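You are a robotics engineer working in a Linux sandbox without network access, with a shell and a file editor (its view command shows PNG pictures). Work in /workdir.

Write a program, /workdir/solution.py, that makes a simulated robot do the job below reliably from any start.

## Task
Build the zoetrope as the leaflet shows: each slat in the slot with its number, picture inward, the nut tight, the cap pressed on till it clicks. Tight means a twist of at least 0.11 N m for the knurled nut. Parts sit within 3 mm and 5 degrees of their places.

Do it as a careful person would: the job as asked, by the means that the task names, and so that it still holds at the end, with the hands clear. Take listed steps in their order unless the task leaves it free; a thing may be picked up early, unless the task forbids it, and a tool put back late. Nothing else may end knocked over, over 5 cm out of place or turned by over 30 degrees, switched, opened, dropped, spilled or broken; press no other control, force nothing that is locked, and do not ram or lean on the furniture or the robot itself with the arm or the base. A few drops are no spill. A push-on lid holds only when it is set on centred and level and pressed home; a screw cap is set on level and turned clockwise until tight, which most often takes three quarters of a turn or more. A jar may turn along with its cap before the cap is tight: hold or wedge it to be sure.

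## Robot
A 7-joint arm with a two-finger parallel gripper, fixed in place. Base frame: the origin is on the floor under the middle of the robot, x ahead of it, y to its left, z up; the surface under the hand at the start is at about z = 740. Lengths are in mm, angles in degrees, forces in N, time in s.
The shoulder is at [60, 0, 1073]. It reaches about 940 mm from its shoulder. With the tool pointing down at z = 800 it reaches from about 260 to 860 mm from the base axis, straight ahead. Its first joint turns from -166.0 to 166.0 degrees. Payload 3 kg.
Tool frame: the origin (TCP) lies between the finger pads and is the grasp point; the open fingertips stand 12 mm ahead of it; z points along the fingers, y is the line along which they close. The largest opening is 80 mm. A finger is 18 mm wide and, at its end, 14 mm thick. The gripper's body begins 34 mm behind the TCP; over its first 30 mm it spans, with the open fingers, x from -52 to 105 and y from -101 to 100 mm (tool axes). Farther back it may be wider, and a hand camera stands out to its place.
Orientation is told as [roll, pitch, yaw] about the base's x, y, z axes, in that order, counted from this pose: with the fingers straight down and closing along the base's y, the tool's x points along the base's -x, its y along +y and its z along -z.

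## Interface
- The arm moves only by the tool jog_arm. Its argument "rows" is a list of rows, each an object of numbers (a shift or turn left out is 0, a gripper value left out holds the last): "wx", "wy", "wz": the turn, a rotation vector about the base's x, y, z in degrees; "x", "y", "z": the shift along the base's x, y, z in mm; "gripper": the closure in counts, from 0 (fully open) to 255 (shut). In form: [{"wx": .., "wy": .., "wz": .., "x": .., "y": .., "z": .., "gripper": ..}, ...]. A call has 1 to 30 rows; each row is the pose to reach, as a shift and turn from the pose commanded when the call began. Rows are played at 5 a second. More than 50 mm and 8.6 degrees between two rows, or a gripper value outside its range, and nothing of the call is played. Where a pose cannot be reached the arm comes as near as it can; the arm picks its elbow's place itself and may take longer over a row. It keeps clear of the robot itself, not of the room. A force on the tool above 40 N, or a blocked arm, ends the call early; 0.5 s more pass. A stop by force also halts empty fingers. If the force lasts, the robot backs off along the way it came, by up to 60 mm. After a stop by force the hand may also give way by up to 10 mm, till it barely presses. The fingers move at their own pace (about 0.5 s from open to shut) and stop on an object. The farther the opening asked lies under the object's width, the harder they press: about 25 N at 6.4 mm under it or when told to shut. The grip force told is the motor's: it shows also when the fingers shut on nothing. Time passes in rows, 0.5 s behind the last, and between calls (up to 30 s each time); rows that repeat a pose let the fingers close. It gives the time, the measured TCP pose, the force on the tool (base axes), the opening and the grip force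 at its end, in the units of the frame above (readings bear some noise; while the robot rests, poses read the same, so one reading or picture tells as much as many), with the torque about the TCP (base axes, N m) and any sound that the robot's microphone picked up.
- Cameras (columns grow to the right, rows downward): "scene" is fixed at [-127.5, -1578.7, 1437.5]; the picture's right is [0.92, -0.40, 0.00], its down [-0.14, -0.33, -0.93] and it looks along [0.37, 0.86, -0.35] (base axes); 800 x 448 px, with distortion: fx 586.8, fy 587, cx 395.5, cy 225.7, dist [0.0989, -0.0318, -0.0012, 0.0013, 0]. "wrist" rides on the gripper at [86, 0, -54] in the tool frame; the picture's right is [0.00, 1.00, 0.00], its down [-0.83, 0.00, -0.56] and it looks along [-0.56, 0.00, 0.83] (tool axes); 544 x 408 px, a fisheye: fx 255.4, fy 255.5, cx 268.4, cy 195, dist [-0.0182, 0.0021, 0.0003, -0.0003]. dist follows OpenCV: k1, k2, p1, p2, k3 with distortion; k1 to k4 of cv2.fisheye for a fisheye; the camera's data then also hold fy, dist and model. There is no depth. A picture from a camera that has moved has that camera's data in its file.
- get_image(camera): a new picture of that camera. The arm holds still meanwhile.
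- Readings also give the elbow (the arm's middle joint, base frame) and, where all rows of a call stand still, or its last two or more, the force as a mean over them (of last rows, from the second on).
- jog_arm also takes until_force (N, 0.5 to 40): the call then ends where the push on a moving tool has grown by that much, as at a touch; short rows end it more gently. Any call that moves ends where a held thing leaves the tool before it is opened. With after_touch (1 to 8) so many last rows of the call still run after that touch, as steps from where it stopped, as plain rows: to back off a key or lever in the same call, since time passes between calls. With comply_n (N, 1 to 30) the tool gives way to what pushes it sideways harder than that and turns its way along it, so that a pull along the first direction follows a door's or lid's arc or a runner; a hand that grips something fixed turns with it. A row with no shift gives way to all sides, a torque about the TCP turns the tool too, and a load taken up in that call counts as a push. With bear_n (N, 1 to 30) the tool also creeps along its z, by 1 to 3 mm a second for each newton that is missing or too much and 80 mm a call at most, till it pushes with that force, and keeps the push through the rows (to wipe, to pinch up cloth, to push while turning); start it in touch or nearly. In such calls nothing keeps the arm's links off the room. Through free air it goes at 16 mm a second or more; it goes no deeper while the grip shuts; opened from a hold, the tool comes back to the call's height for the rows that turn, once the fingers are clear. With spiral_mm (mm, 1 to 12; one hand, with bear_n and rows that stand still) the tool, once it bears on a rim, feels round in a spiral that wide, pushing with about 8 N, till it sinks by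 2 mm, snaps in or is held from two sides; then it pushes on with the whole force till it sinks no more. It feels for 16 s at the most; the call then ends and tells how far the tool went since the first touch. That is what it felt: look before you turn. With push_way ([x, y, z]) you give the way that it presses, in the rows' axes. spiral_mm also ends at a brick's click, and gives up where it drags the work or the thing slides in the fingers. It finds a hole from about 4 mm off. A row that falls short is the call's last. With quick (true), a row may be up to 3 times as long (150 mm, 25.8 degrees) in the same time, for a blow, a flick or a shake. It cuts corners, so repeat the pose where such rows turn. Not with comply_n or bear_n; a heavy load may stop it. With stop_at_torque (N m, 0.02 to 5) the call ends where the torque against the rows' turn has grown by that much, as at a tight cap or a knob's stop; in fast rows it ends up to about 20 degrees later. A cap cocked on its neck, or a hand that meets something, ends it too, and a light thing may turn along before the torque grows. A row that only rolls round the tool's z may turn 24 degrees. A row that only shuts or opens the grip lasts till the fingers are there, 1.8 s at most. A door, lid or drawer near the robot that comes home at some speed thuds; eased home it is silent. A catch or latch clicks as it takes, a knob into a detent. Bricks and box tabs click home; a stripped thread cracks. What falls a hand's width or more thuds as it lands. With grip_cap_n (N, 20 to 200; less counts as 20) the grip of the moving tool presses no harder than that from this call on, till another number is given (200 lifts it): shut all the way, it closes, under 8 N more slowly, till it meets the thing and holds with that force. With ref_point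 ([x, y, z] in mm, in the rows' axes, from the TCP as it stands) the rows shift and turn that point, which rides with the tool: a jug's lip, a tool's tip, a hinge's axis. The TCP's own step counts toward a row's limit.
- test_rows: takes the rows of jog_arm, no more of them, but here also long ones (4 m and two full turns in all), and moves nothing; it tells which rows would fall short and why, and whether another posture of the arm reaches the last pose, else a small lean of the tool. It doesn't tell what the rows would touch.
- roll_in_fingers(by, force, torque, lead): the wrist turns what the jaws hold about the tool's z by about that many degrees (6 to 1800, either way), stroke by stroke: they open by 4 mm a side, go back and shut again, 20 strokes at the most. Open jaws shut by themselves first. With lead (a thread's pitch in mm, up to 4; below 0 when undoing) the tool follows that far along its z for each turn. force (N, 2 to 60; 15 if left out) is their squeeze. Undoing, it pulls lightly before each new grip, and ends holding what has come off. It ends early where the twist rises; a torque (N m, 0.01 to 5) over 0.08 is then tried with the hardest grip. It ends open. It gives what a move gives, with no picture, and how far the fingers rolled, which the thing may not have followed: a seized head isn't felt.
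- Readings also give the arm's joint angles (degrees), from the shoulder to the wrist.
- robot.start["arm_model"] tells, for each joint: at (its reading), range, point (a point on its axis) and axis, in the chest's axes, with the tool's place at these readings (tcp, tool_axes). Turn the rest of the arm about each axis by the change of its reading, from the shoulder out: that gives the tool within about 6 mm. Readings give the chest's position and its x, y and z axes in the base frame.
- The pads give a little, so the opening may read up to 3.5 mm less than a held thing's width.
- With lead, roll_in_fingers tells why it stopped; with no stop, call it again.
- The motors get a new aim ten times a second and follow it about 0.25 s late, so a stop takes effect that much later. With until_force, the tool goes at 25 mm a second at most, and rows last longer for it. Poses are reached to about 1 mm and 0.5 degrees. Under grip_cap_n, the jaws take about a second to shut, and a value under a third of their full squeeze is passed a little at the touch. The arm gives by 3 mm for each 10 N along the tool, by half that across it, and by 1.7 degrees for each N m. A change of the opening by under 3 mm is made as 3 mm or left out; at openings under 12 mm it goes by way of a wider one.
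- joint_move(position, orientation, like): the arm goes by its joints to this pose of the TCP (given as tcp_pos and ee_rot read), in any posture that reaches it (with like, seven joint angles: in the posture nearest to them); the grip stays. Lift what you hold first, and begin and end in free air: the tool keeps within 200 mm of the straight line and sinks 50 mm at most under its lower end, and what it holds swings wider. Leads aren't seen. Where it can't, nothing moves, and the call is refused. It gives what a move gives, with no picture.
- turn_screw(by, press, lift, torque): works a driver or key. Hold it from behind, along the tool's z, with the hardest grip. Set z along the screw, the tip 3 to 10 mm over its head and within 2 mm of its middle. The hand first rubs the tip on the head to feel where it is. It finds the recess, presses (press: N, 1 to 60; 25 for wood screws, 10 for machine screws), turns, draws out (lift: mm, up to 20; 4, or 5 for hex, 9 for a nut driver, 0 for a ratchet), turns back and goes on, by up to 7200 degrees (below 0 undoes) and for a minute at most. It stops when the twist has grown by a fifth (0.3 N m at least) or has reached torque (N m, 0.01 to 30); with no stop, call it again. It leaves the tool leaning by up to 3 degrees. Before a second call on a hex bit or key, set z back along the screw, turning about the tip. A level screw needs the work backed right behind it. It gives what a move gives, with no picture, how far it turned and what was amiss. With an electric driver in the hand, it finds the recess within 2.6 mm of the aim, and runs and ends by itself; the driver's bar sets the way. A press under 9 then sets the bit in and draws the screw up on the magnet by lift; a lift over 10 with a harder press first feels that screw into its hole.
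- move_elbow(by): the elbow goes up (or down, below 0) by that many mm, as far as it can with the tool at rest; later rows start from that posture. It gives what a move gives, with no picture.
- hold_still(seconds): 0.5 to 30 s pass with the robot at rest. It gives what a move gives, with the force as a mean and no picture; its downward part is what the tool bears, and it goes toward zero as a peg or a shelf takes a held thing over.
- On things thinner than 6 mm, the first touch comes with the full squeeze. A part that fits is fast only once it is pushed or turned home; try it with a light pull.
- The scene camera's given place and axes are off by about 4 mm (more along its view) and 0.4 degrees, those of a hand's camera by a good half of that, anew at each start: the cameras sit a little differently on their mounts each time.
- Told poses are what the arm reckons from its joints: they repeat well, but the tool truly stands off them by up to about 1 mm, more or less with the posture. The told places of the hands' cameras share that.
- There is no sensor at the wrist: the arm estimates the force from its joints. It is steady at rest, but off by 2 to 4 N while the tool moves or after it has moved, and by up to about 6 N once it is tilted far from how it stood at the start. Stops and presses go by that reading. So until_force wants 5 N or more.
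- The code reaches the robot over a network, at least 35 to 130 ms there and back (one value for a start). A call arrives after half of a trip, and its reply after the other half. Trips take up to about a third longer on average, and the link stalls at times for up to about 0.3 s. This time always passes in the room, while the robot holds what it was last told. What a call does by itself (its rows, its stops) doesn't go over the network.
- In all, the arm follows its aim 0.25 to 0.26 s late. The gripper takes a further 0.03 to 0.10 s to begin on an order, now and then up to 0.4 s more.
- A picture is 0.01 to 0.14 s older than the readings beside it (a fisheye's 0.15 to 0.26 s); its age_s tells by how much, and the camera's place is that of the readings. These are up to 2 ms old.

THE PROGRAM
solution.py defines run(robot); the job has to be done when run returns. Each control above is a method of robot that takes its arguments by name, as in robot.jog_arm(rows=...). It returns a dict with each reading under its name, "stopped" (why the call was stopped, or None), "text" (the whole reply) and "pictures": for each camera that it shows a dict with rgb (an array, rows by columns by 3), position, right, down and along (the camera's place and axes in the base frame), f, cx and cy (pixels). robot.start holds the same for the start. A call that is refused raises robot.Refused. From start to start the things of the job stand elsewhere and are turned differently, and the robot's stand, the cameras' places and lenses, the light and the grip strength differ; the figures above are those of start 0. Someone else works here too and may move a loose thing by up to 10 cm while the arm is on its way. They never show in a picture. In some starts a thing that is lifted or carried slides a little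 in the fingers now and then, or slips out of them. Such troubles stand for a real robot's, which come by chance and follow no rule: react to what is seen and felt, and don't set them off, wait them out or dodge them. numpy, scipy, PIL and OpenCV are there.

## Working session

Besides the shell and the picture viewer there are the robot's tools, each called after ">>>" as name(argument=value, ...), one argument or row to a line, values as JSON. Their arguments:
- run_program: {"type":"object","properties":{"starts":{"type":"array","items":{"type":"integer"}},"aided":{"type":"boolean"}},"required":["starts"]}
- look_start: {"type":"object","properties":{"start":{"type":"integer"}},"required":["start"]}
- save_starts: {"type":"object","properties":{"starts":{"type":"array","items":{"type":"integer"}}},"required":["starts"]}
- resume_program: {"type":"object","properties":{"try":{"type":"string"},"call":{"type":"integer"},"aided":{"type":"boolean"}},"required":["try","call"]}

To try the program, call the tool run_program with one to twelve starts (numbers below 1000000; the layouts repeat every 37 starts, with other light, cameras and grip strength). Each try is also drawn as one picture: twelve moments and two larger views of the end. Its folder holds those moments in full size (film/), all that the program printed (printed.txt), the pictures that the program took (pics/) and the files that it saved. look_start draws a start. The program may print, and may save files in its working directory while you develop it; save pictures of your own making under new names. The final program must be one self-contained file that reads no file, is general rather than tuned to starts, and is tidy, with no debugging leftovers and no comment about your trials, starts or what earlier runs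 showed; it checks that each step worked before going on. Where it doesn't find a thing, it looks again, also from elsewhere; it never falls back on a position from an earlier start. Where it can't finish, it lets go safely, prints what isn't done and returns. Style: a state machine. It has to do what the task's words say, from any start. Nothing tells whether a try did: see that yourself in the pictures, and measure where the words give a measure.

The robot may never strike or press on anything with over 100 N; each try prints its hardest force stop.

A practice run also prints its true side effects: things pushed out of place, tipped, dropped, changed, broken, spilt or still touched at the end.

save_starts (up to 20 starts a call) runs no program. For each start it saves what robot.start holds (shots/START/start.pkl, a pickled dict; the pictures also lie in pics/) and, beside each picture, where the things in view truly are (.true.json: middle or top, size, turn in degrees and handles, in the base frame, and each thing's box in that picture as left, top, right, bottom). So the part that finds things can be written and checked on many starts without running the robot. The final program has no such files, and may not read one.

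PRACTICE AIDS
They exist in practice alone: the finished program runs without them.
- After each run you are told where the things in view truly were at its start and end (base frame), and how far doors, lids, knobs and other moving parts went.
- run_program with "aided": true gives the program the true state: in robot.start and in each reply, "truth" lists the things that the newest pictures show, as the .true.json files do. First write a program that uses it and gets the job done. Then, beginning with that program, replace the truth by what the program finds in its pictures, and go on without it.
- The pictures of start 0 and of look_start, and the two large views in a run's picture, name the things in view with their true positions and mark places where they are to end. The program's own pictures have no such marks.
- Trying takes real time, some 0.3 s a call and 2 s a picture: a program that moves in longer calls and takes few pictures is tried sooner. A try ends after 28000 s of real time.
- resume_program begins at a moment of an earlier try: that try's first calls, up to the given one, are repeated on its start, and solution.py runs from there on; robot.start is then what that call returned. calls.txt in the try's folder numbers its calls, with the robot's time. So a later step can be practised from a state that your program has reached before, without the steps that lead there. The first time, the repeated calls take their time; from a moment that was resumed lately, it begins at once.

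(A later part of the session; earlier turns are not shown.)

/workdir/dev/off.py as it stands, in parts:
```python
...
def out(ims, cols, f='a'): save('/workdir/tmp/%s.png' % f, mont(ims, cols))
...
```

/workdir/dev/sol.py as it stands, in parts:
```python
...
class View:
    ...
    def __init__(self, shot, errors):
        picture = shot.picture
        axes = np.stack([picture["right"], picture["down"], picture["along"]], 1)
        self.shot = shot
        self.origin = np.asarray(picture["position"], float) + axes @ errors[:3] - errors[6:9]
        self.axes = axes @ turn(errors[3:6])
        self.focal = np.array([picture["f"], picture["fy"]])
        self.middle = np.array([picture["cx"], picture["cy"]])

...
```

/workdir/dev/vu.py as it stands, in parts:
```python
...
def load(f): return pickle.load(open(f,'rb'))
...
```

>>> run_program(
  starts=[0],
  aided=true,
)

```text
start 0: the program crashed; ended at 17 s after 11 calls; force stops 0; side effects: none; picture: runs/034_start0/film.png
truly, at the start (base frame, mm): iron foot middle [463.0, 12.0, 809.0], turned 15.0 degrees; wooden column middle [498.0, 369.0, 758.0], turned -89.0 degrees; thrust bearing middle [677.0, 202.0, 745.0], turned 76.0 degrees; slotted drum disk middle [396.0, 229.0, 757.0], turned -88.0 degrees; nylon collar middle [635.0, -464.0, 744.0], turned -85.0 degrees; picture slat middle [554.0, -214.0, 794.0], turned -84.0 degrees; picture slat middle [565.0, 363.0, 794.0], turned -90.0 degrees; picture slat middle [564.0, -317.0, 794.0], turned -84.0 degrees; picture slat middle [565.0, 259.0, 794.0], turned -90.0 degrees; picture slat middle [565.0, 155.0, 794.0], turned -90.0 degrees; picture slat middle [575.0, -421.0, 794.0], turned -84.0 degrees; picture slat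 middle [565.0, 415.0, 794.0], turned -90.0 degrees; picture slat middle [559.0, -266.0, 794.0], turned -84.0 degrees; picture slat middle [565.0, 207.0, 794.0], turned -90.0 degrees; picture slat middle [570.0, -369.0, 794.0], turned -84.0 degrees; picture slat middle [565.0, 311.0, 794.0], turned -90.0 degrees
truly, at the end (base frame, mm): iron foot middle [463.0, 12.0, 809.0], turned 15.0 degrees; thrust bearing middle [677.0, 202.0, 745.0], turned 76.0 degrees; slotted drum disk middle [396.0, 229.0, 757.0], turned -88.0 degrees; nylon collar middle [635.0, -464.0, 744.0], turned -85.0 degrees; picture slat middle [554.0, -214.0, 794.0], turned -84.0 degrees; picture slat middle [564.0, -317.0, 794.0], turned -84.0 degrees; picture slat middle [575.0, -421.0, 794.0], turned -84.0 degrees; picture slat middle [559.0, -266.0, 794.0], turned -84.0 degrees; picture slat middle [570.0, -369.0, 794.0], turned -84.0 degrees; picture slat middle [548.0, -162.0, 794.0], turned -84.0 degrees; rim hoop middle [384.0, -223.0, 747.0], turned -6.0 degrees; knurled nut middle [401.0, -428.0, 747.0], turned 81.0 degrees; spindle cap middle [366.0, -538.0, 749.0], turned -173.0 degrees; glass pane middle [391.0, -918.0, 800.0], turned -90.0 degrees
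Traceback (most recent call last):
  File "solution.py", line 1622, in run
    pilot.travel(Grip(p if lean == 0 else p + [-30, 0, 50], tool_axes(yaw, lean), 80)); arm.settle()
    ~~~~~~~~~~~~^^^^^^^^^^^^^^^^^^^^^^^^^^^^^^^^^^^^^^^^^^^^^^^^^^^^^^^^^^^^^^^^^^^^^^
  File "solution.py", line 943, in travel
    up, stops, down = self._route(goal, without)
                      ~~~~~~~~~~~^^^^^^^^^^^^^^^
  File "solution.py", line 938, in _route
    raise Setback("there is no clear way to the next pose")
<run_path>.Setback: there is no clear way to the next pose
```

```bash
cd /workdir/dev; wc -l ../src/*; python3 - <<'E'
from off import *
ims=[]
for i in range(3):
    d=load('/workdir/runs/034_start0/s%d.pkl'%i); p=d['pic']
    R=d['R']; o=d['p']
    ax = 1 if abs(R[:,1]@p['right'])>.7 else 0
    u=R[:,ax]*np.sign(R[:,ax]@p['right'])
    k=np.arange(-200,200,.7); z=np.arange(-360,40,.7)
    X=o+k[None,:,None]*u+z[:,None,None]*R[:,2]
    Rc=np.stack([p['right'],p['down'],p['along']]); K=np.array([[p['f'],0,p['cx']],[0,p['fy'],p['cy']],[0,0,1.]])
    m=cv2.projectPoints((X.reshape(-1,3)-p['position'])@Rc.T,np.zeros(3),np.zeros(3),K,np.array(p['dist'],float))[0].reshape(X.shape[0],X.shape[1],2).astype(np.float32)
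    im=cv2.remap(p['rgb'],m,None,cv2.INTER_CUBIC)
    for g in range(-200,200,50): im[::4,int((g+200)/.7)]=(255,255,0)
    for g in range(-350,40,50): im[int((g+360)/.7),::4]=(255,255,0)
    cv2.putText(im,'%s%+d q7 %d'%('xy'[ax],np.sign(R[:,ax]@p['right']),d['q'][6]),(5,20),0,.7,(255,0,0),2); ims.append(im)
out(ims,3)
E
```

```text
   72 ../src/10_head.py
   31 ../src/15_kit.py
   83 ../src/20_view.py
  156 ../src/30_arm.py
   79 ../src/40_calib.py
  166 ../src/50_edges.py
  143 ../src/60_survey.py
   92 ../src/70_bench.py
  132 ../src/75_pilot.py
  175 ../src/78_scout.py
  472 ../src/80_job.py
 1601 total
```

View /workdir/tmp/a.png

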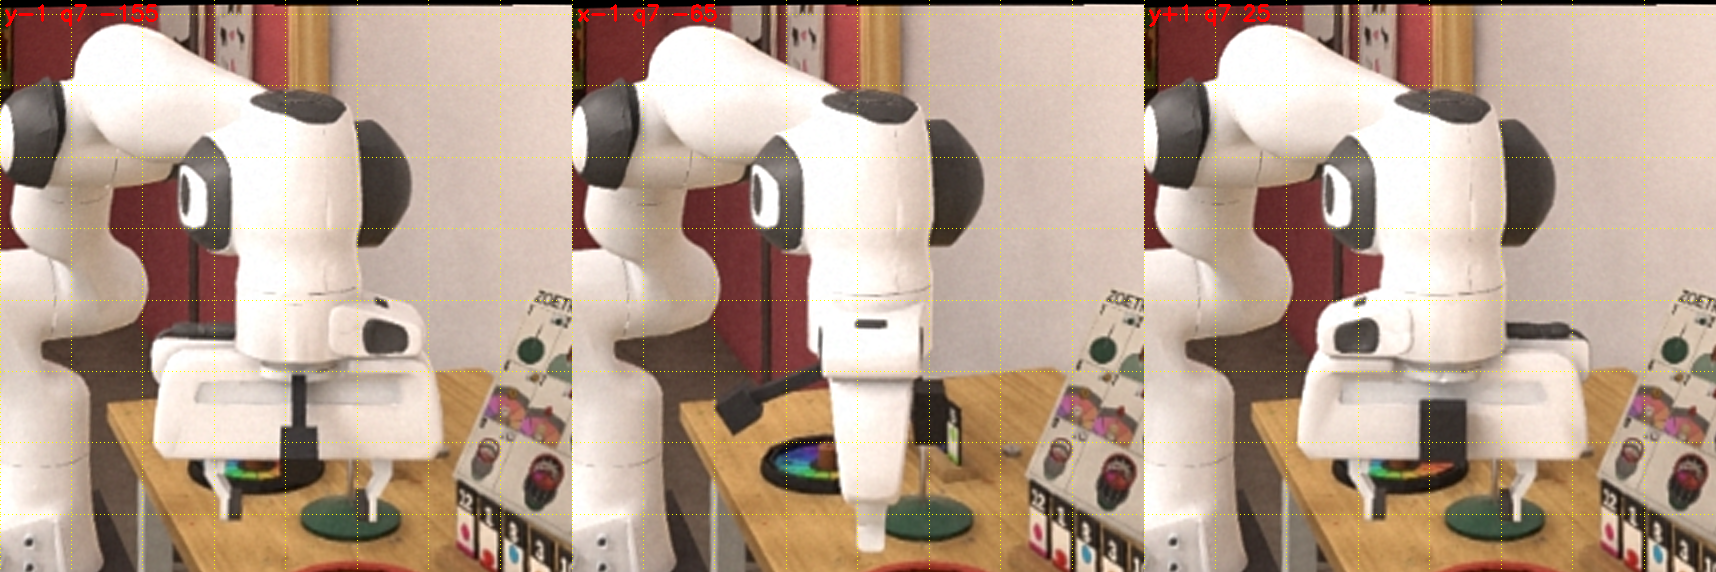

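```bash
cd /workdir && ls src dev && wc -l src/* && cat build.sh && cat src/10_head.py src/15_kit.py src/20_view.py
```

```text
dev:
base.py
cal.py
e1.py
e2.py
e3.py
m1.py
m2.py
m3.py
mos.py
off.py
old_edges.py
pm.py
rec.py
sol.py
t1.py
t10.py
t11.py
t2.py
t3.py
t4.py
t5.py
t6.py
t7.py
t8.py
t9.py
truths.py
vu.py
x1.py
x10.py
x11.py
x12.py
x13.py
x14.py
x15.py
x15h.py
x16.py
x2.py
x3.py
x4.py
x4r.py
x5.py
x6.py
x7.py
x8.py
x9.py
xlib.py
y1.py
y2.py
y3.py

src:
10_head.py
15_kit.py
20_view.py
30_arm.py
40_calib.py
50_edges.py
60_survey.py
70_bench.py
75_pilot.py
78_scout.py
80_job.py
   72 src/10_head.py
   31 src/15_kit.py
   83 src/20_view.py
  156 src/30_arm.py
   79 src/40_calib.py
  166 src/50_edges.py
  143 src/60_survey.py
   92 src/70_bench.py
  132 src/75_pilot.py
  175 src/78_scout.py
  472 src/80_job.py
 1601 total
#!/bin/bash
# usage: build.sh [extra dev file...]  -> solution.py
cd /workdir; cat src/*.py "$@" > solution.py; cat src/*.py > dev/sol.py
"""Builds the zoetrope of the leaflet, guided by the wrist camera alone.

Order: column, bearing, disk, collar, nut, cap, slats 1 to 12, hoop.
Lengths are in mm and angles in degrees, in the robot's base frame.
"""
from dataclasses import dataclass, replace
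from enum import Enum, auto
from functools import cached_property, partial
from itertools import product

import cv2
import numpy as np
from scipy.optimize import least_squares, linear_sum_assignment
from scipy.signal import fftconvolve
from scipy.spatial.transform import Rotation

UP = np.array([0.0, 0.0, 1.0])
TOOL_DOWN = np.diag([-1.0, 1.0, -1.0])


class Setback(Exception):
    """A step did not work out and may be tried again."""


class Lost(Setback):
    """A thing does not show where it was."""


class GiveUp(Exception):
    """The job cannot be finished."""


# ---------------------------------------------------------------- geometry

def turn(vector):
    return Rotation.from_rotvec(vector, degrees=True).as_matrix()


def turn_between(start, end):
    return Rotation.from_matrix(end @ start.T).as_rotvec(degrees=True)


def heading(angle):
    a = np.radians(angle)
    return np.stack([np.cos(a), np.sin(a), np.zeros_like(a, float)], -1)


def bearing_of(vector):
    return float(np.degrees(np.arctan2(vector[1], vector[0])))


def wrap(angle, period=360.0):
    return (angle + period / 2) % period - period / 2


def unit(vectors):
    return vectors / (np.linalg.norm(vectors, axis=-1, keepdims=True) + 1e-9)


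def at(point, z):
    return np.array([point[0], point[1], z], float)


def apart(a, b):
    return float(np.hypot(a[0] - b[0], a[1] - b[1]))


def tool_axes(yaw, lean=0.0, roll=0.0):
    """The tool pointing down; a positive lean raises its camera side."""
    return Rotation.from_euler("xyz", [roll, lean, yaw], degrees=True).as_matrix() @ TOOL_DOWN


# ---------------------------------------------------------------- the kit

@dataclass(frozen=True)
class Part:
    """A round part: its tint, radius, height, the radius of its hole, and the height of the grip on it."""
    name: str
    tint: str
    radius: float
    height: float
    hole: float
    grip: float


COLUMN = Part("column", "brown", 18, 36, 4.2, 24)
BEARING = Part("bearing", "grey", 15, 10, 4.0, 13.5)
DISK = Part("disk", "brown", 16, 34, 4.2, 28)
COLLAR = Part("collar", "grey", 12, 9, 4.2, 13.5)
NUT = Part("nut", "brass", 14, 14, 3.1, 13.5)
CAP = Part("cap", "red", 9, 18, 0, 16)
PARTS = (COLUMN, BEARING, DISK, COLLAR, NUT, CAP)

FOOT_RADIUS, FOOT_EDGE, FOOT_TOP, SPINDLE_TOP = 67, 8.3, 22, 137
DISK_RADIUS, DISK_FLOOR, DISK_RIM, SLOT_RADIUS = 100.5, 6.2, 14.7, 87.9
HOOP_INNER, HOOP_OUTER, HOOP_SKIRT, HOOP_HEIGHT = 83.4, 98.2, 99.5, 14
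SLAT_WIDTH, SLAT_THICK, SLAT_HEIGHT = 41, 5, 96
PANEL_WIDTH, PANEL_BOTTOM, PANEL_TOP = 38, 20, 65.5
RACK_FLOOR, RACK_PITCH, RACK_LENGTH, RACK_WIDTH, RACK_HEIGHT = 6, 52, 320, 56, 19
SLAT_HUES = np.array([2, 16, 32, 50, 80, 127, 169, 194, 228, 268, 306, 341])
LEAFLET_WIDTH, LEAFLET_HEIGHT, LEAFLET_SLOPE = 420, 265, 60


# ---------------------------------------------------------------- pictures

@dataclass
class Shot:
    """A picture of the wrist camera, with the tool's pose and opening."""
    picture: dict
    place: np.ndarray
    axes: np.ndarray
    gap: float


class View:
    """A shot with the camera's errors taken out: its mount's shift and turn, and a bias of its told place."""

    def __init__(self, shot, errors):
        picture = shot.picture
        axes = np.stack([picture["right"], picture["down"], picture["along"]], 1)
        self.shot = shot
        self.origin = np.asarray(picture["position"], float) + axes @ errors[:3] - errors[6:9]
        self.axes = axes @ turn(errors[3:6])
        self.focal = np.array([picture["f"], picture["fy"]])
        self.middle = np.array([picture["cx"], picture["cy"]])

    @cached_property
    def rgb(self):
        return self.shot.picture["rgb"].astype(np.float32)

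    def _stretch(self, angle):
        k, s = self.shot.picture["dist"], angle * angle
        return 1 + s * (k[0] + s * (k[1] + s * (k[2] + s * k[3])))

    def pixels(self, points):
        local = (np.asarray(points, float) - self.origin) @ self.axes
        off = np.hypot(local[..., 0], local[..., 1]) + 1e-9
        angle = np.arctan2(off, local[..., 2])
        return self.middle + self.focal * local[..., :2] * (angle * self._stretch(angle) / off)[..., None]

    def rays(self, pixels):
        flat = (np.asarray(pixels, float) - self.middle) / self.focal
        bent = np.hypot(flat[..., 0], flat[..., 1]) + 1e-12
        angle = bent
        for _ in range(5):
            angle = bent / self._stretch(angle)
        local = np.concatenate([flat * (np.sin(angle) / bent)[..., None], np.cos(angle)[..., None]], -1)
        return local @ self.axes.T

    def on_level(self, pixels, z):
        rays = self.rays(pixels)
        return self.origin + rays * ((z - self.origin[2]) / rays[..., 2])[..., None]

    def behind_hand(self, points):
        """Which points the palm or a finger hides."""
        eye = (self.origin - self.shot.place) @ self.shot.axes
        x, y, z = np.moveaxis((points - self.origin) @ self.shot.axes, -1, 0)
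        front = (eye[0] - 9) / np.maximum(-x, 1e-6)
        back = np.minimum(front * (eye[0] + 9) / (eye[0] - 9), 1)
        depth, half = eye[2] + front * z, self.shot.gap / 2
        finger = ((depth < 14) & (abs(eye[1] + back * y) > half - 1.5)
                  & (abs(eye[1] + front * y) < half + 17 + 0.75 * np.clip(-2 - depth, 0, 18)))
        return (front < 1) & (finger | (depth < -29))

    def sample(self, points, image=None):
        """The colours at these points, and which of them are in sight."""
        pixels = self.pixels(points)
        grid = pixels.astype(np.float32).reshape(-1, pixels.shape[-2], 2)
        image = self.rgb if image is None else image
        values = cv2.remap(image, grid, None, cv2.INTER_LINEAR, borderMode=cv2.BORDER_REPLICATE)
        shown = ((pixels > 1) & (pixels < np.array(image.shape[1::-1]) - 2)).all(-1)
        shown &= np.linalg.norm((pixels - self.middle) / self.focal, axis=-1) < 1.05
        return values.reshape(pixels.shape[:-1] + image.shape[2:]), shown & ~self.behind_hand(points)


def level_grid(centre, z, half, step):
    """Points of a level square; rows run along x and columns along y."""
    ticks = np.arange(-round(half / step), round(half / step) + 1) * step
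    x, y = np.meshgrid(centre[0] + ticks, centre[1] + ticks, indexing="ij")
    return np.stack([x, y, np.full_like(x, z, float)], -1)


def blur(image, sigma):
    return cv2.GaussianBlur(image, (0, 0), sigma)
```

```bash
cd /workdir && cat src/30_arm.py src/40_calib.py src/50_edges.py
```

```text
# ---------------------------------------------------------------- the arm

class Chain:
    """The arm's kinematics, from the model that the robot tells at the start."""

    def __init__(self, start):
        model = start["arm_model"]
        chest = np.array(start["chest position"], float)
        axes = np.array(start["chest axes"], float).T
        self.rest = np.array(model["at"], float)
        self.limits = np.array(model["range"], float)
        self.points = chest + np.array(model["point"], float) @ axes.T
        self.axes = np.array(model["axis"], float) @ axes.T
        self.axes /= np.linalg.norm(self.axes, axis=1, keepdims=True)
        self.tcp = chest + axes @ model["tcp"]
        self.tool = axes @ np.array(model["tool_axes"], float).T
        self.shoulder = self.points[1]
        self.cross = np.array([np.cross(np.eye(3), axis) for axis in self.axes])

    def forward(self, joints):
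        """The tool's place and axes, and each joint's point and axis."""
        spin, shift = np.eye(3), np.zeros(3)
        points, axes = np.empty((7, 3)), np.empty((7, 3))
        for i, a in enumerate(np.radians(joints - self.rest)):
            points[i], axes[i] = spin @ self.points[i] + shift, spin @ self.axes[i]
            k = self.cross[i]
            spin = spin @ (np.eye(3) + np.sin(a) * k + (1 - np.cos(a)) * k @ k)
            shift = points[i] - spin @ self.points[i]
        return spin @ self.tcp + shift, spin @ self.tool, points, axes

    def azimuth(self, point):
        return bearing_of(point - self.shoulder)

    def polar(self, reach, azimuth, z):
        return at(self.shoulder + reach * heading(azimuth), z)

    def solve(self, place, axes, near=None):
        """Elbow-up joint angles for a pose, or None if it is out of reach."""
        behind = place - 207 * axes[:, 2] - self.shoulder
        along = behind @ axes[:, 2]
        if np.hypot(along, np.sqrt(max(behind @ behind - along ** 2, 0)) - 88) > 717:
            return None
        if near is None:
            azimuth = bearing_of(behind)
            roll = wrap(azimuth - bearing_of(axes[:, 1]) + 90 + 45) - 45
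            near = [azimuth, 20, 0, 110, 0, 45, roll]
        joints = np.array(near, float)
        for _ in range(40):
            tip, tool, points, pivots = self.forward(joints)
            miss = np.r_[place - tip, 200 * np.radians(turn_between(tool, axes)), -30 * np.radians(joints[2])]
            if np.linalg.norm(miss[:6]) < 0.3 and abs(miss[6]) < 3:
                break
            slope = np.vstack([np.cross(pivots, tip - points).T, 200 * pivots.T, 30 * np.eye(7)[2]])
            step = np.degrees(np.linalg.solve(slope.T @ slope + 20 * np.eye(7), slope.T @ miss))
            joints += step * min(1.0, 25 / (np.abs(step).max() + 1e-9))
            joints[3] = max(joints[3], 33.0)
        else:
            return None
        margin = np.array([4, 4, 4, 1, 4, 4, 5])
        inside = (joints > self.limits[:, 0] + margin) & (joints < self.limits[:, 1] - margin)
        return joints if inside.all() else None


class Arm:
    """Moves in absolute poses, and keeps track of the pose last commanded."""

    def __init__(self, robot):
        self.robot = robot
        self.chain = Chain(robot.start)
        self.errors = np.zeros(9)
        self._note(robot.start)
        self.aim, self.aim_axes = self.place, self.axes

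    def _note(self, reply):
        self.reply = reply
        self.place = np.array(reply["tcp_pos"], float)
        roll, lean, yaw = reply["ee_rot"]
        self.axes = tool_axes(yaw, lean, roll)
        self.joints = np.array(reply["joint angles"], float)
        self.force = np.array(reply["wrist_force"], float)
        self.moment = np.array(reply["moment"], float)
        self.gap = float(reply["finger_gap"])
        return reply

    def _ask(self, control, **arguments):
        try:
            return self._note(getattr(self.robot, control)(**arguments))
        except self.robot.Refused as refusal:
            raise Setback(f"{control} was refused: {refusal}") from refusal

    def call(self, control, **arguments):
        """A control that leaves the commanded pose where the tool ends up."""
        self._ask(control, **arguments)
        self.aim, self.aim_axes = self.place, self.axes
        return self.reply

    def play(self, poses, opening=None, **options):
        """Plays poses as rows; tells whether all of them were reached."""
        for first in range(0, len(poses), 30):
            rows = []
            for place, axes in poses[first:first + 30]:
                values = np.r_[place - self.aim, turn_between(self.aim_axes, axes)]
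                rows.append(dict(zip(("x", "y", "z", "wx", "wy", "wz"), map(float, values))))
                if opening is not None:
                    rows[-1]["gripper"] = int(round(255 * (1 - opening / 80)))
            reply = self._ask("jog_arm", rows=rows, **options)
            if reply["stopped"] or "out of reach" in reply["text"] or "bear_n" in options:
                self.aim, self.aim_axes = self.place, self.axes
                return False
            self.aim, self.aim_axes = place, axes
        return True

    def follow(self, poses, opening=None):
        """Plays poses through which nothing should be in the way."""
        if not self.play(poses, opening):
            raise Setback(f"a move ended early: {self.reply['stopped'] or 'out of reach'}")

    def rows_to(self, place, axes=None, step=25.0, swing=6.0, rest=0):
        """A straight way, of at most step mm and swing degrees a row, with rows of rest at its end."""
        shift = np.asarray(place, float) - self.aim
        spin = np.zeros(3) if axes is None else turn_between(self.aim_axes, axes)
        count = int(max(1, np.ceil(np.linalg.norm(shift) / step), np.ceil(np.linalg.norm(spin) / swing)))
        shares = [i / count for i in range(1, count + 1)] + [1.0] * rest
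        return [(self.aim + s * shift, turn(s * spin) @ self.aim_axes) for s in shares]

    def line(self, place, axes=None, opening=None, **pace):
        self.follow(self.rows_to(place, axes, **pace), opening)

    def lift(self, by, **pace):
        self.line(self.aim + by * UP, **pace)

    def touch_down(self, z, force, step=2.0):
        """Lowers the tool towards a height; tells whether it met something on the way."""
        return not self.play(self.rows_to(at(self.aim, z), step=step), until_force=force)

    def fingers(self, opening, rows=3):
        self.play([(self.aim, self.aim_axes)] * rows, opening)

    def swing_to(self, place, axes, joints):
        """A move by the joints, which also sets the elbow right."""
        angles = Rotation.from_matrix(axes @ TOOL_DOWN).as_euler("xyz", degrees=True)
        reply = self.call("joint_move", position=[float(v) for v in place],
                          orientation=[float(v) for v in angles], like=[float(v) for v in joints])
        if reply["stopped"] or np.linalg.norm(self.place - place) > 6:
            raise Setback(f"a swing ended early: {reply['stopped'] or 'out of reach'}")
        self.aim, self.aim_axes = np.array(place, float), axes

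    def settle(self, seconds=0.5):
        self._ask("hold_still", seconds=seconds)

    def look(self):
        self.settle()
        picture = self.robot.get_image(camera="wrist")["pictures"]["wrist"]
        return View(Shot(picture, self.place, self.axes, self.gap), self.errors)


# ---------------------------------------------------------------- camera calibration

def match_patches(views, centre, z, half, search, ring):
    """Pairs of pixels that show the same mark on a level ring round the centre."""
    grid = level_grid(centre, z, half, 1.0)
    radius = np.hypot(grid[..., 0] - centre[0], grid[..., 1] - centre[1])
    patch, margin = 12, 13 + search
    usable = (radius > ring[0]) & (radius < ring[1])
    usable &= np.pad(np.ones(np.array(radius.shape) - 2 * margin, bool), margin)
    plans, seen = [], []
    for view in views:
        plan, shown = view.sample(grid, np.log(view.rgb.mean(2) + 8))
        shown &= np.linalg.norm(grid - view.origin, axis=-1) < 1.7 * (view.origin[2] - z)
        plans.append(blur(plan, 1.2) - blur(plan, 5))
        seen.append(usable & (cv2.erode(shown.astype(np.uint8), np.ones((25, 25))) > 0))
    pairs = []
    for a, plan in enumerate(plans):
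        corners = cv2.goodFeaturesToTrack(plan, 80, 0.002, 14, mask=seen[a].astype(np.uint8), blockSize=7)
        for u, v in [] if corners is None else corners[:, 0].astype(int):
            mark = plan[v - patch:v + patch + 1, u - patch:u + patch + 1]
            for b in (b for b in range(a + 1, len(plans)) if seen[b][v, u]):
                wide = patch + search
                fit = cv2.matchTemplate(plans[b][v - wide:v + wide + 1, u - wide:u + wide + 1], mark,
                                        cv2.TM_CCOEFF_NORMED)
                _, best, _, (j, i) = cv2.minMaxLoc(fit)
                if best < 0.75 or min(i, j) == 0 or max(i, j) == 2 * search:
                    continue
                n = fit[i - 1:i + 2, j - 1:j + 2]
                mixed = (n[2, 2] + n[0, 0] - n[2, 0] - n[0, 2]) / 4
                curve = np.array([[n[2, 1] + n[0, 1] - 2 * best, mixed], [mixed, n[1, 2] + n[1, 0] - 2 * best]])
                if np.linalg.eigvalsh(-curve)[0] < 0.02:
                    continue
                peak = np.array([i, j]) - search - np.linalg.solve(curve, [n[2, 1] - n[0, 1], n[1, 2] - n[1, 0]]) / 2
                pairs.append((a, b, z, *views[a].pixels(grid[v, u]), *views[b].pixels(grid[v, u] + [*peak, 0])))
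    return pairs


def place_bias(shots):
    """By how much the camera's told places stand off the arm's readings, level."""
    slopes = np.vstack([np.c_[np.eye(3)[:, :2], shot.axes] for shot in shots])
    offsets = np.concatenate([shot.picture["position"] - shot.place for shot in shots])
    return np.r_[np.linalg.lstsq(slopes, offsets, rcond=None)[0][:2], 0]


def calibrate(shots, centre, table):
    """The camera's errors and the table's height that make these shots of the disk agree.

    Also tells the median disagreement that is left, in mm.
    """
    unknown, bias = np.zeros(9), place_bias(shots)
    spread = np.array([30, 30, 30, 3, 3, 3, 30, 10, 10.0])
    for search, scale in ((13, 1.0), (4, 0.3)):
        views = [View(shot, np.r_[unknown[:6], bias]) for shot in shots]
        level = table + unknown[6]
        pairs = np.array(match_patches(views, centre, level + DISK_FLOOR, 100, search, (35, 68))
                         + match_patches(views, centre, level, 230, search, (125, 260)))
        if len(pairs) < 100:
            return np.zeros(9), table, np.inf
        heights = pairs[:, 2] - level

        def spots(x, which, pixels):
            normal = np.array([x[7] / 1000, x[8] / 1000, 1])
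            found = np.empty((len(pairs), 2))
            for k, shot in enumerate(shots):
                view, mine = View(shot, np.r_[x[:6], bias]), which == k
                rays = view.rays(pixels[mine])
                depth = ((at(centre, table + x[6]) - view.origin) @ normal + heights[mine]) / (rays @ normal)
                found[mine] = (view.origin + rays * depth[:, None])[:, :2]
            return found

        def misfit(x):
            gaps = spots(x, pairs[:, 0], pairs[:, 3:5]) - spots(x, pairs[:, 1], pairs[:, 5:7])
            return np.r_[gaps.ravel(), x / spread]

        result = least_squares(misfit, unknown, loss="cauchy", f_scale=scale)
        unknown = result.x
    return np.r_[unknown[:6], bias], table + unknown[6], float(np.median(np.abs(result.fun)))


# ---------------------------------------------------------------- fitting outlines

def edge_offsets(view, points, normals, reach, lines):
    """How far along its normal each point's sharpest edge (or dark line) lies, and how sharp it is."""
    pixel = np.linalg.norm(points - view.origin, axis=1) / view.focal[0]
    count = int(np.ceil(3 * reach / pixel.min())) + 5
    ticks = np.arange(-count, count + 1) * pixel[:, None] / 3
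    line = points[:, None] + ticks[..., None] * normals[:, None]
    along = (unit(np.cross(normals, points - view.origin)) * pixel[:, None])[:, None]
    colours, shown = view.sample(line)
    colours = (colours + view.sample(line + along)[0] + view.sample(line - along)[0]) / 3
    if lines:
        bright = np.log(cv2.GaussianBlur(colours.max(2), (0, 0), 1.5, sigmaY=1e-3) + 10)
        sharp = (bright[:, 8:] + bright[:, :-8]) / 2 - bright[:, 4:-4]
    else:
        colours = cv2.GaussianBlur(colours, (0, 0), 1.5, sigmaY=1e-3)
        change = np.linalg.norm(colours[:, 5:-3] - colours[:, 3:-5], axis=2)
        sharp = change / (np.linalg.norm(colours, axis=2).mean(1, keepdims=True) + 10)
    ticks, each = ticks[:, 4:-4], np.arange(len(points))
    near = (abs(ticks) <= reach + pixel[:, None] / 2) & shown[:, :-8] & shown[:, 8:]
    peak = (sharp * near)[:, 1:-1].argmax(1) + 1
    before, top, after = (sharp[each, peak + k] for k in (-1, 0, 1))
    bend = np.minimum(before + after - 2 * top, -1e-9)
    offsets = ticks[each, peak] + pixel / 3 * np.clip((before - after) / (2 * bend), -1, 1)
    in_sight = near[:, count - 4]
    return offsets, np.where(in_sight & near[each, peak] & (top >= before) & (top >= after), top, 0.0), in_sight


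def robust_solve(slopes, values, weights, scale, spread, expected):
    """Weighted least squares that lets go of outliers and keeps within a spread of what is expected."""
    answer, stiff = np.zeros(slopes.shape[1]), (scale / spread) ** 2
    for width in (4, 2, 1, 1, 1):
        w = weights / (1 + ((values - slopes @ answer) / (width * scale)) ** 2) ** 2
        answer = np.linalg.solve((slopes.T * w) @ slopes + np.diag(stiff), (slopes.T * w) @ values + stiff * expected)
    return answer, values - slopes @ answer


@dataclass
class Fit:
    """A fitted model, with masks (view by point) of the points in sight and of those on an edge."""
    x: np.ndarray
    seen: np.ndarray
    met: np.ndarray

    def share(self, least=12):
        return self.met.sum() / max(self.seen.sum(), least)


def fit_outline(views, outline, start, spread, reach, lines=False):
    """Moves a model onto the edges in the pictures.

    outline(x, eye) gives points, their tangents and a mask of those that show from the eye.
    """
    start, spread = np.array(start, float), np.array(spread, float)
    x = start.copy()
    slack = 0.3 + min(np.linalg.norm(view.origin - x[:3]) for view in views) / 350
    for reach in np.maximum(reach / np.array([1, 2, 4, 8]), 1.6 * slack):
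        slopes, values, weights, seen = [], [], [], []
        for view in views:
            points, tangents, facing = outline(x, view.origin)
            normals = unit(np.cross(tangents, points - view.origin))
            offsets, sharp, in_sight = edge_offsets(view, points, normals, reach, lines)
            moved = [outline(x + 0.01 * step, view.origin)[0] - points for step in np.eye(len(x))]
            slopes.append(np.clip(np.einsum("kij,ij->ik", moved, normals) / 0.01, -5, 5))
            values.append(offsets)
            weights.append(np.clip(sharp / (0.15 if lines else 0.08), 0, 1) ** 2 * facing)
            seen.append(in_sight & facing)
        slopes, values, weights = map(np.concatenate, (slopes, values, weights))
        step, left = robust_solve(slopes, values, weights, reach / 4, spread, start - x)
        x = x + step
    return Fit(x, np.array(seen), ((weights > 0.1) & (abs(left) < slack)).reshape(len(views), -1))


def drum_outline(x, eye):
    """The dark lines between the disk's sectors; x holds the floor's middle and the heading of slot 1."""
    angle, radius = (m.ravel() for m in np.meshgrid(x[3] + 15 + 30 * np.arange(12), np.arange(34, 76, 4.0)))
    out = heading(angle)
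    return x[:3] + radius[:, None] * out, out, np.ones(len(out), bool)


def spokes(x, count):
    """The axis of a round thing whose tilt stands in x[3:5], directions out from it, and their tangents."""
    axes = turn([x[3], x[4], 0])
    out = heading(np.arange(count) * 360 / count) @ axes.T
    return axes[:, 2], out, np.cross(axes[:, 2], out)


def foot_outline(x, eye):
    """x holds the middle of the foot's upper edge."""
    out = heading(np.arange(0, 360, 3.0))
    top = x + FOOT_RADIUS * out
    return top, np.cross(UP, out), ((eye - top) * out).sum(1) < 0


def hoop_outline(x, eye):
    """x holds the middle of the hoop's top and its tilt."""
    axis, out, tangents = spokes(x, 90)
    outer, inner = x[:3] + HOOP_OUTER * out, x[:3] + HOOP_INNER * out
    skirt = x[:3] + HOOP_SKIRT * out - HOOP_HEIGHT * axis
    wall_shows = ((eye - outer) * (out + 0.1 * axis)).sum(1) > 0
    far = -(unit(eye - inner) * out).sum(1)
    return (np.r_[outer, skirt, inner], np.tile(tangents, (3, 1)),
            np.r_[~wall_shows, wall_shows, (far < 0.1) | (far > 0.8)])


def part_outline(part, x, eye):
    """x holds the middle of the part's top and its tilt."""
    axis, out, tangents = spokes(x, 40)
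    if part.hole:
        return (np.r_[x[:3] + part.radius * out, x[:3] + part.hole * out[::2]], np.r_[tangents, tangents[::2]],
                np.ones(60, bool))
    base, ball = x[:3] - part.height * axis + part.radius * out, x[:3] - part.radius * axis
    sight = unit(eye - ball)
    side = unit(np.cross(axis, sight))
    angle = np.radians(np.arange(0, 181, 9.0))[:, None]
    dome = np.cos(angle) * side + np.sin(angle) * np.cross(sight, side)
    return (np.r_[base, ball + part.radius * dome], np.r_[tangents, np.cross(sight, dome)],
            np.r_[((eye - base) * out).sum(1) > 0, np.ones(len(dome), bool)])


def slat_outline(x, eye):
    """The black head of an upright slat; x holds the middle of its lower end and where its picture faces."""
    front, along = heading(x[3]), heading(x[3] + 90)
    head = x[:3] + SLAT_HEIGHT * UP
    ahead, aside = (eye - head) @ front, (eye - head) @ along
    across, down = np.arange(-16, 17, 4.0)[:, None] * along, np.arange(3, 28, 4.0)[:, None] * UP
    half, thick = SLAT_WIDTH / 2 * along, SLAT_THICK / 2 * front
    sides = [head + side * half + (-1 if side * aside > SLAT_WIDTH / 2 else 1) * np.sign(ahead) * thick - down
             for side in (1, -1)]
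    panel = x[:3] + PANEL_TOP * UP + thick + across
    return (np.concatenate([head - np.sign(ahead) * thick + across, panel, *sides]),
            np.repeat([along, along, UP, UP], [9, 9, 7, 7], 0), np.repeat([True, ahead > 30, True], [9, 9, 14]))


def rack_outline(filled, x, eye):
    """The slats in the filled slots of a rack; x holds the middle of their lower ends and where they face."""
    each = [slat_outline(x + np.r_[(i - 2.5) * RACK_PITCH * heading(x[3] + 90), 0], eye) for i in filled]
    return tuple(np.concatenate(column) for column in zip(*each))


def slat_leans(views, drum):
    """How far each slat leans outward, by the top edge of its white panel; nan where it is not seen."""
    leans = np.arange(-6.5, 6.6, 0.25)
    across = np.r_[-17:-10:2, 11:18:2]
    rise = 65.5 + np.array([-2.6, -1.0, 1.0, 2.6])
    found = np.full(12, np.nan)
    for k in range(12):
        out = heading(drum[3] - 30 * k)
        up = np.cos(np.radians(leans))[:, None] * UP + np.sin(np.radians(leans))[:, None] * out
        foot = drum[:3] + 85.4 * out + across[:, None] * np.cross(UP, out)
        points = foot + rise[:, None, None] * up[:, None, None]
        total, weight = 0.0, 0.0
        for view in views:
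            facing = -unit(view.origin - points.mean((0, 1, 2))) @ out
            colours, shown = view.sample(points)
            if facing < 0.25 or not shown.all():
                continue
            bright = np.log(colours.min(-1) + 10).mean(-1)
            contrast = bright[:, :2].mean(1) - bright[:, 2:].mean(1)
            if contrast.max() > 0.4:
                total, weight = total + facing * leans[contrast.argmax()], weight + facing
        if weight:
            found[k] = total / weight
    return found
```

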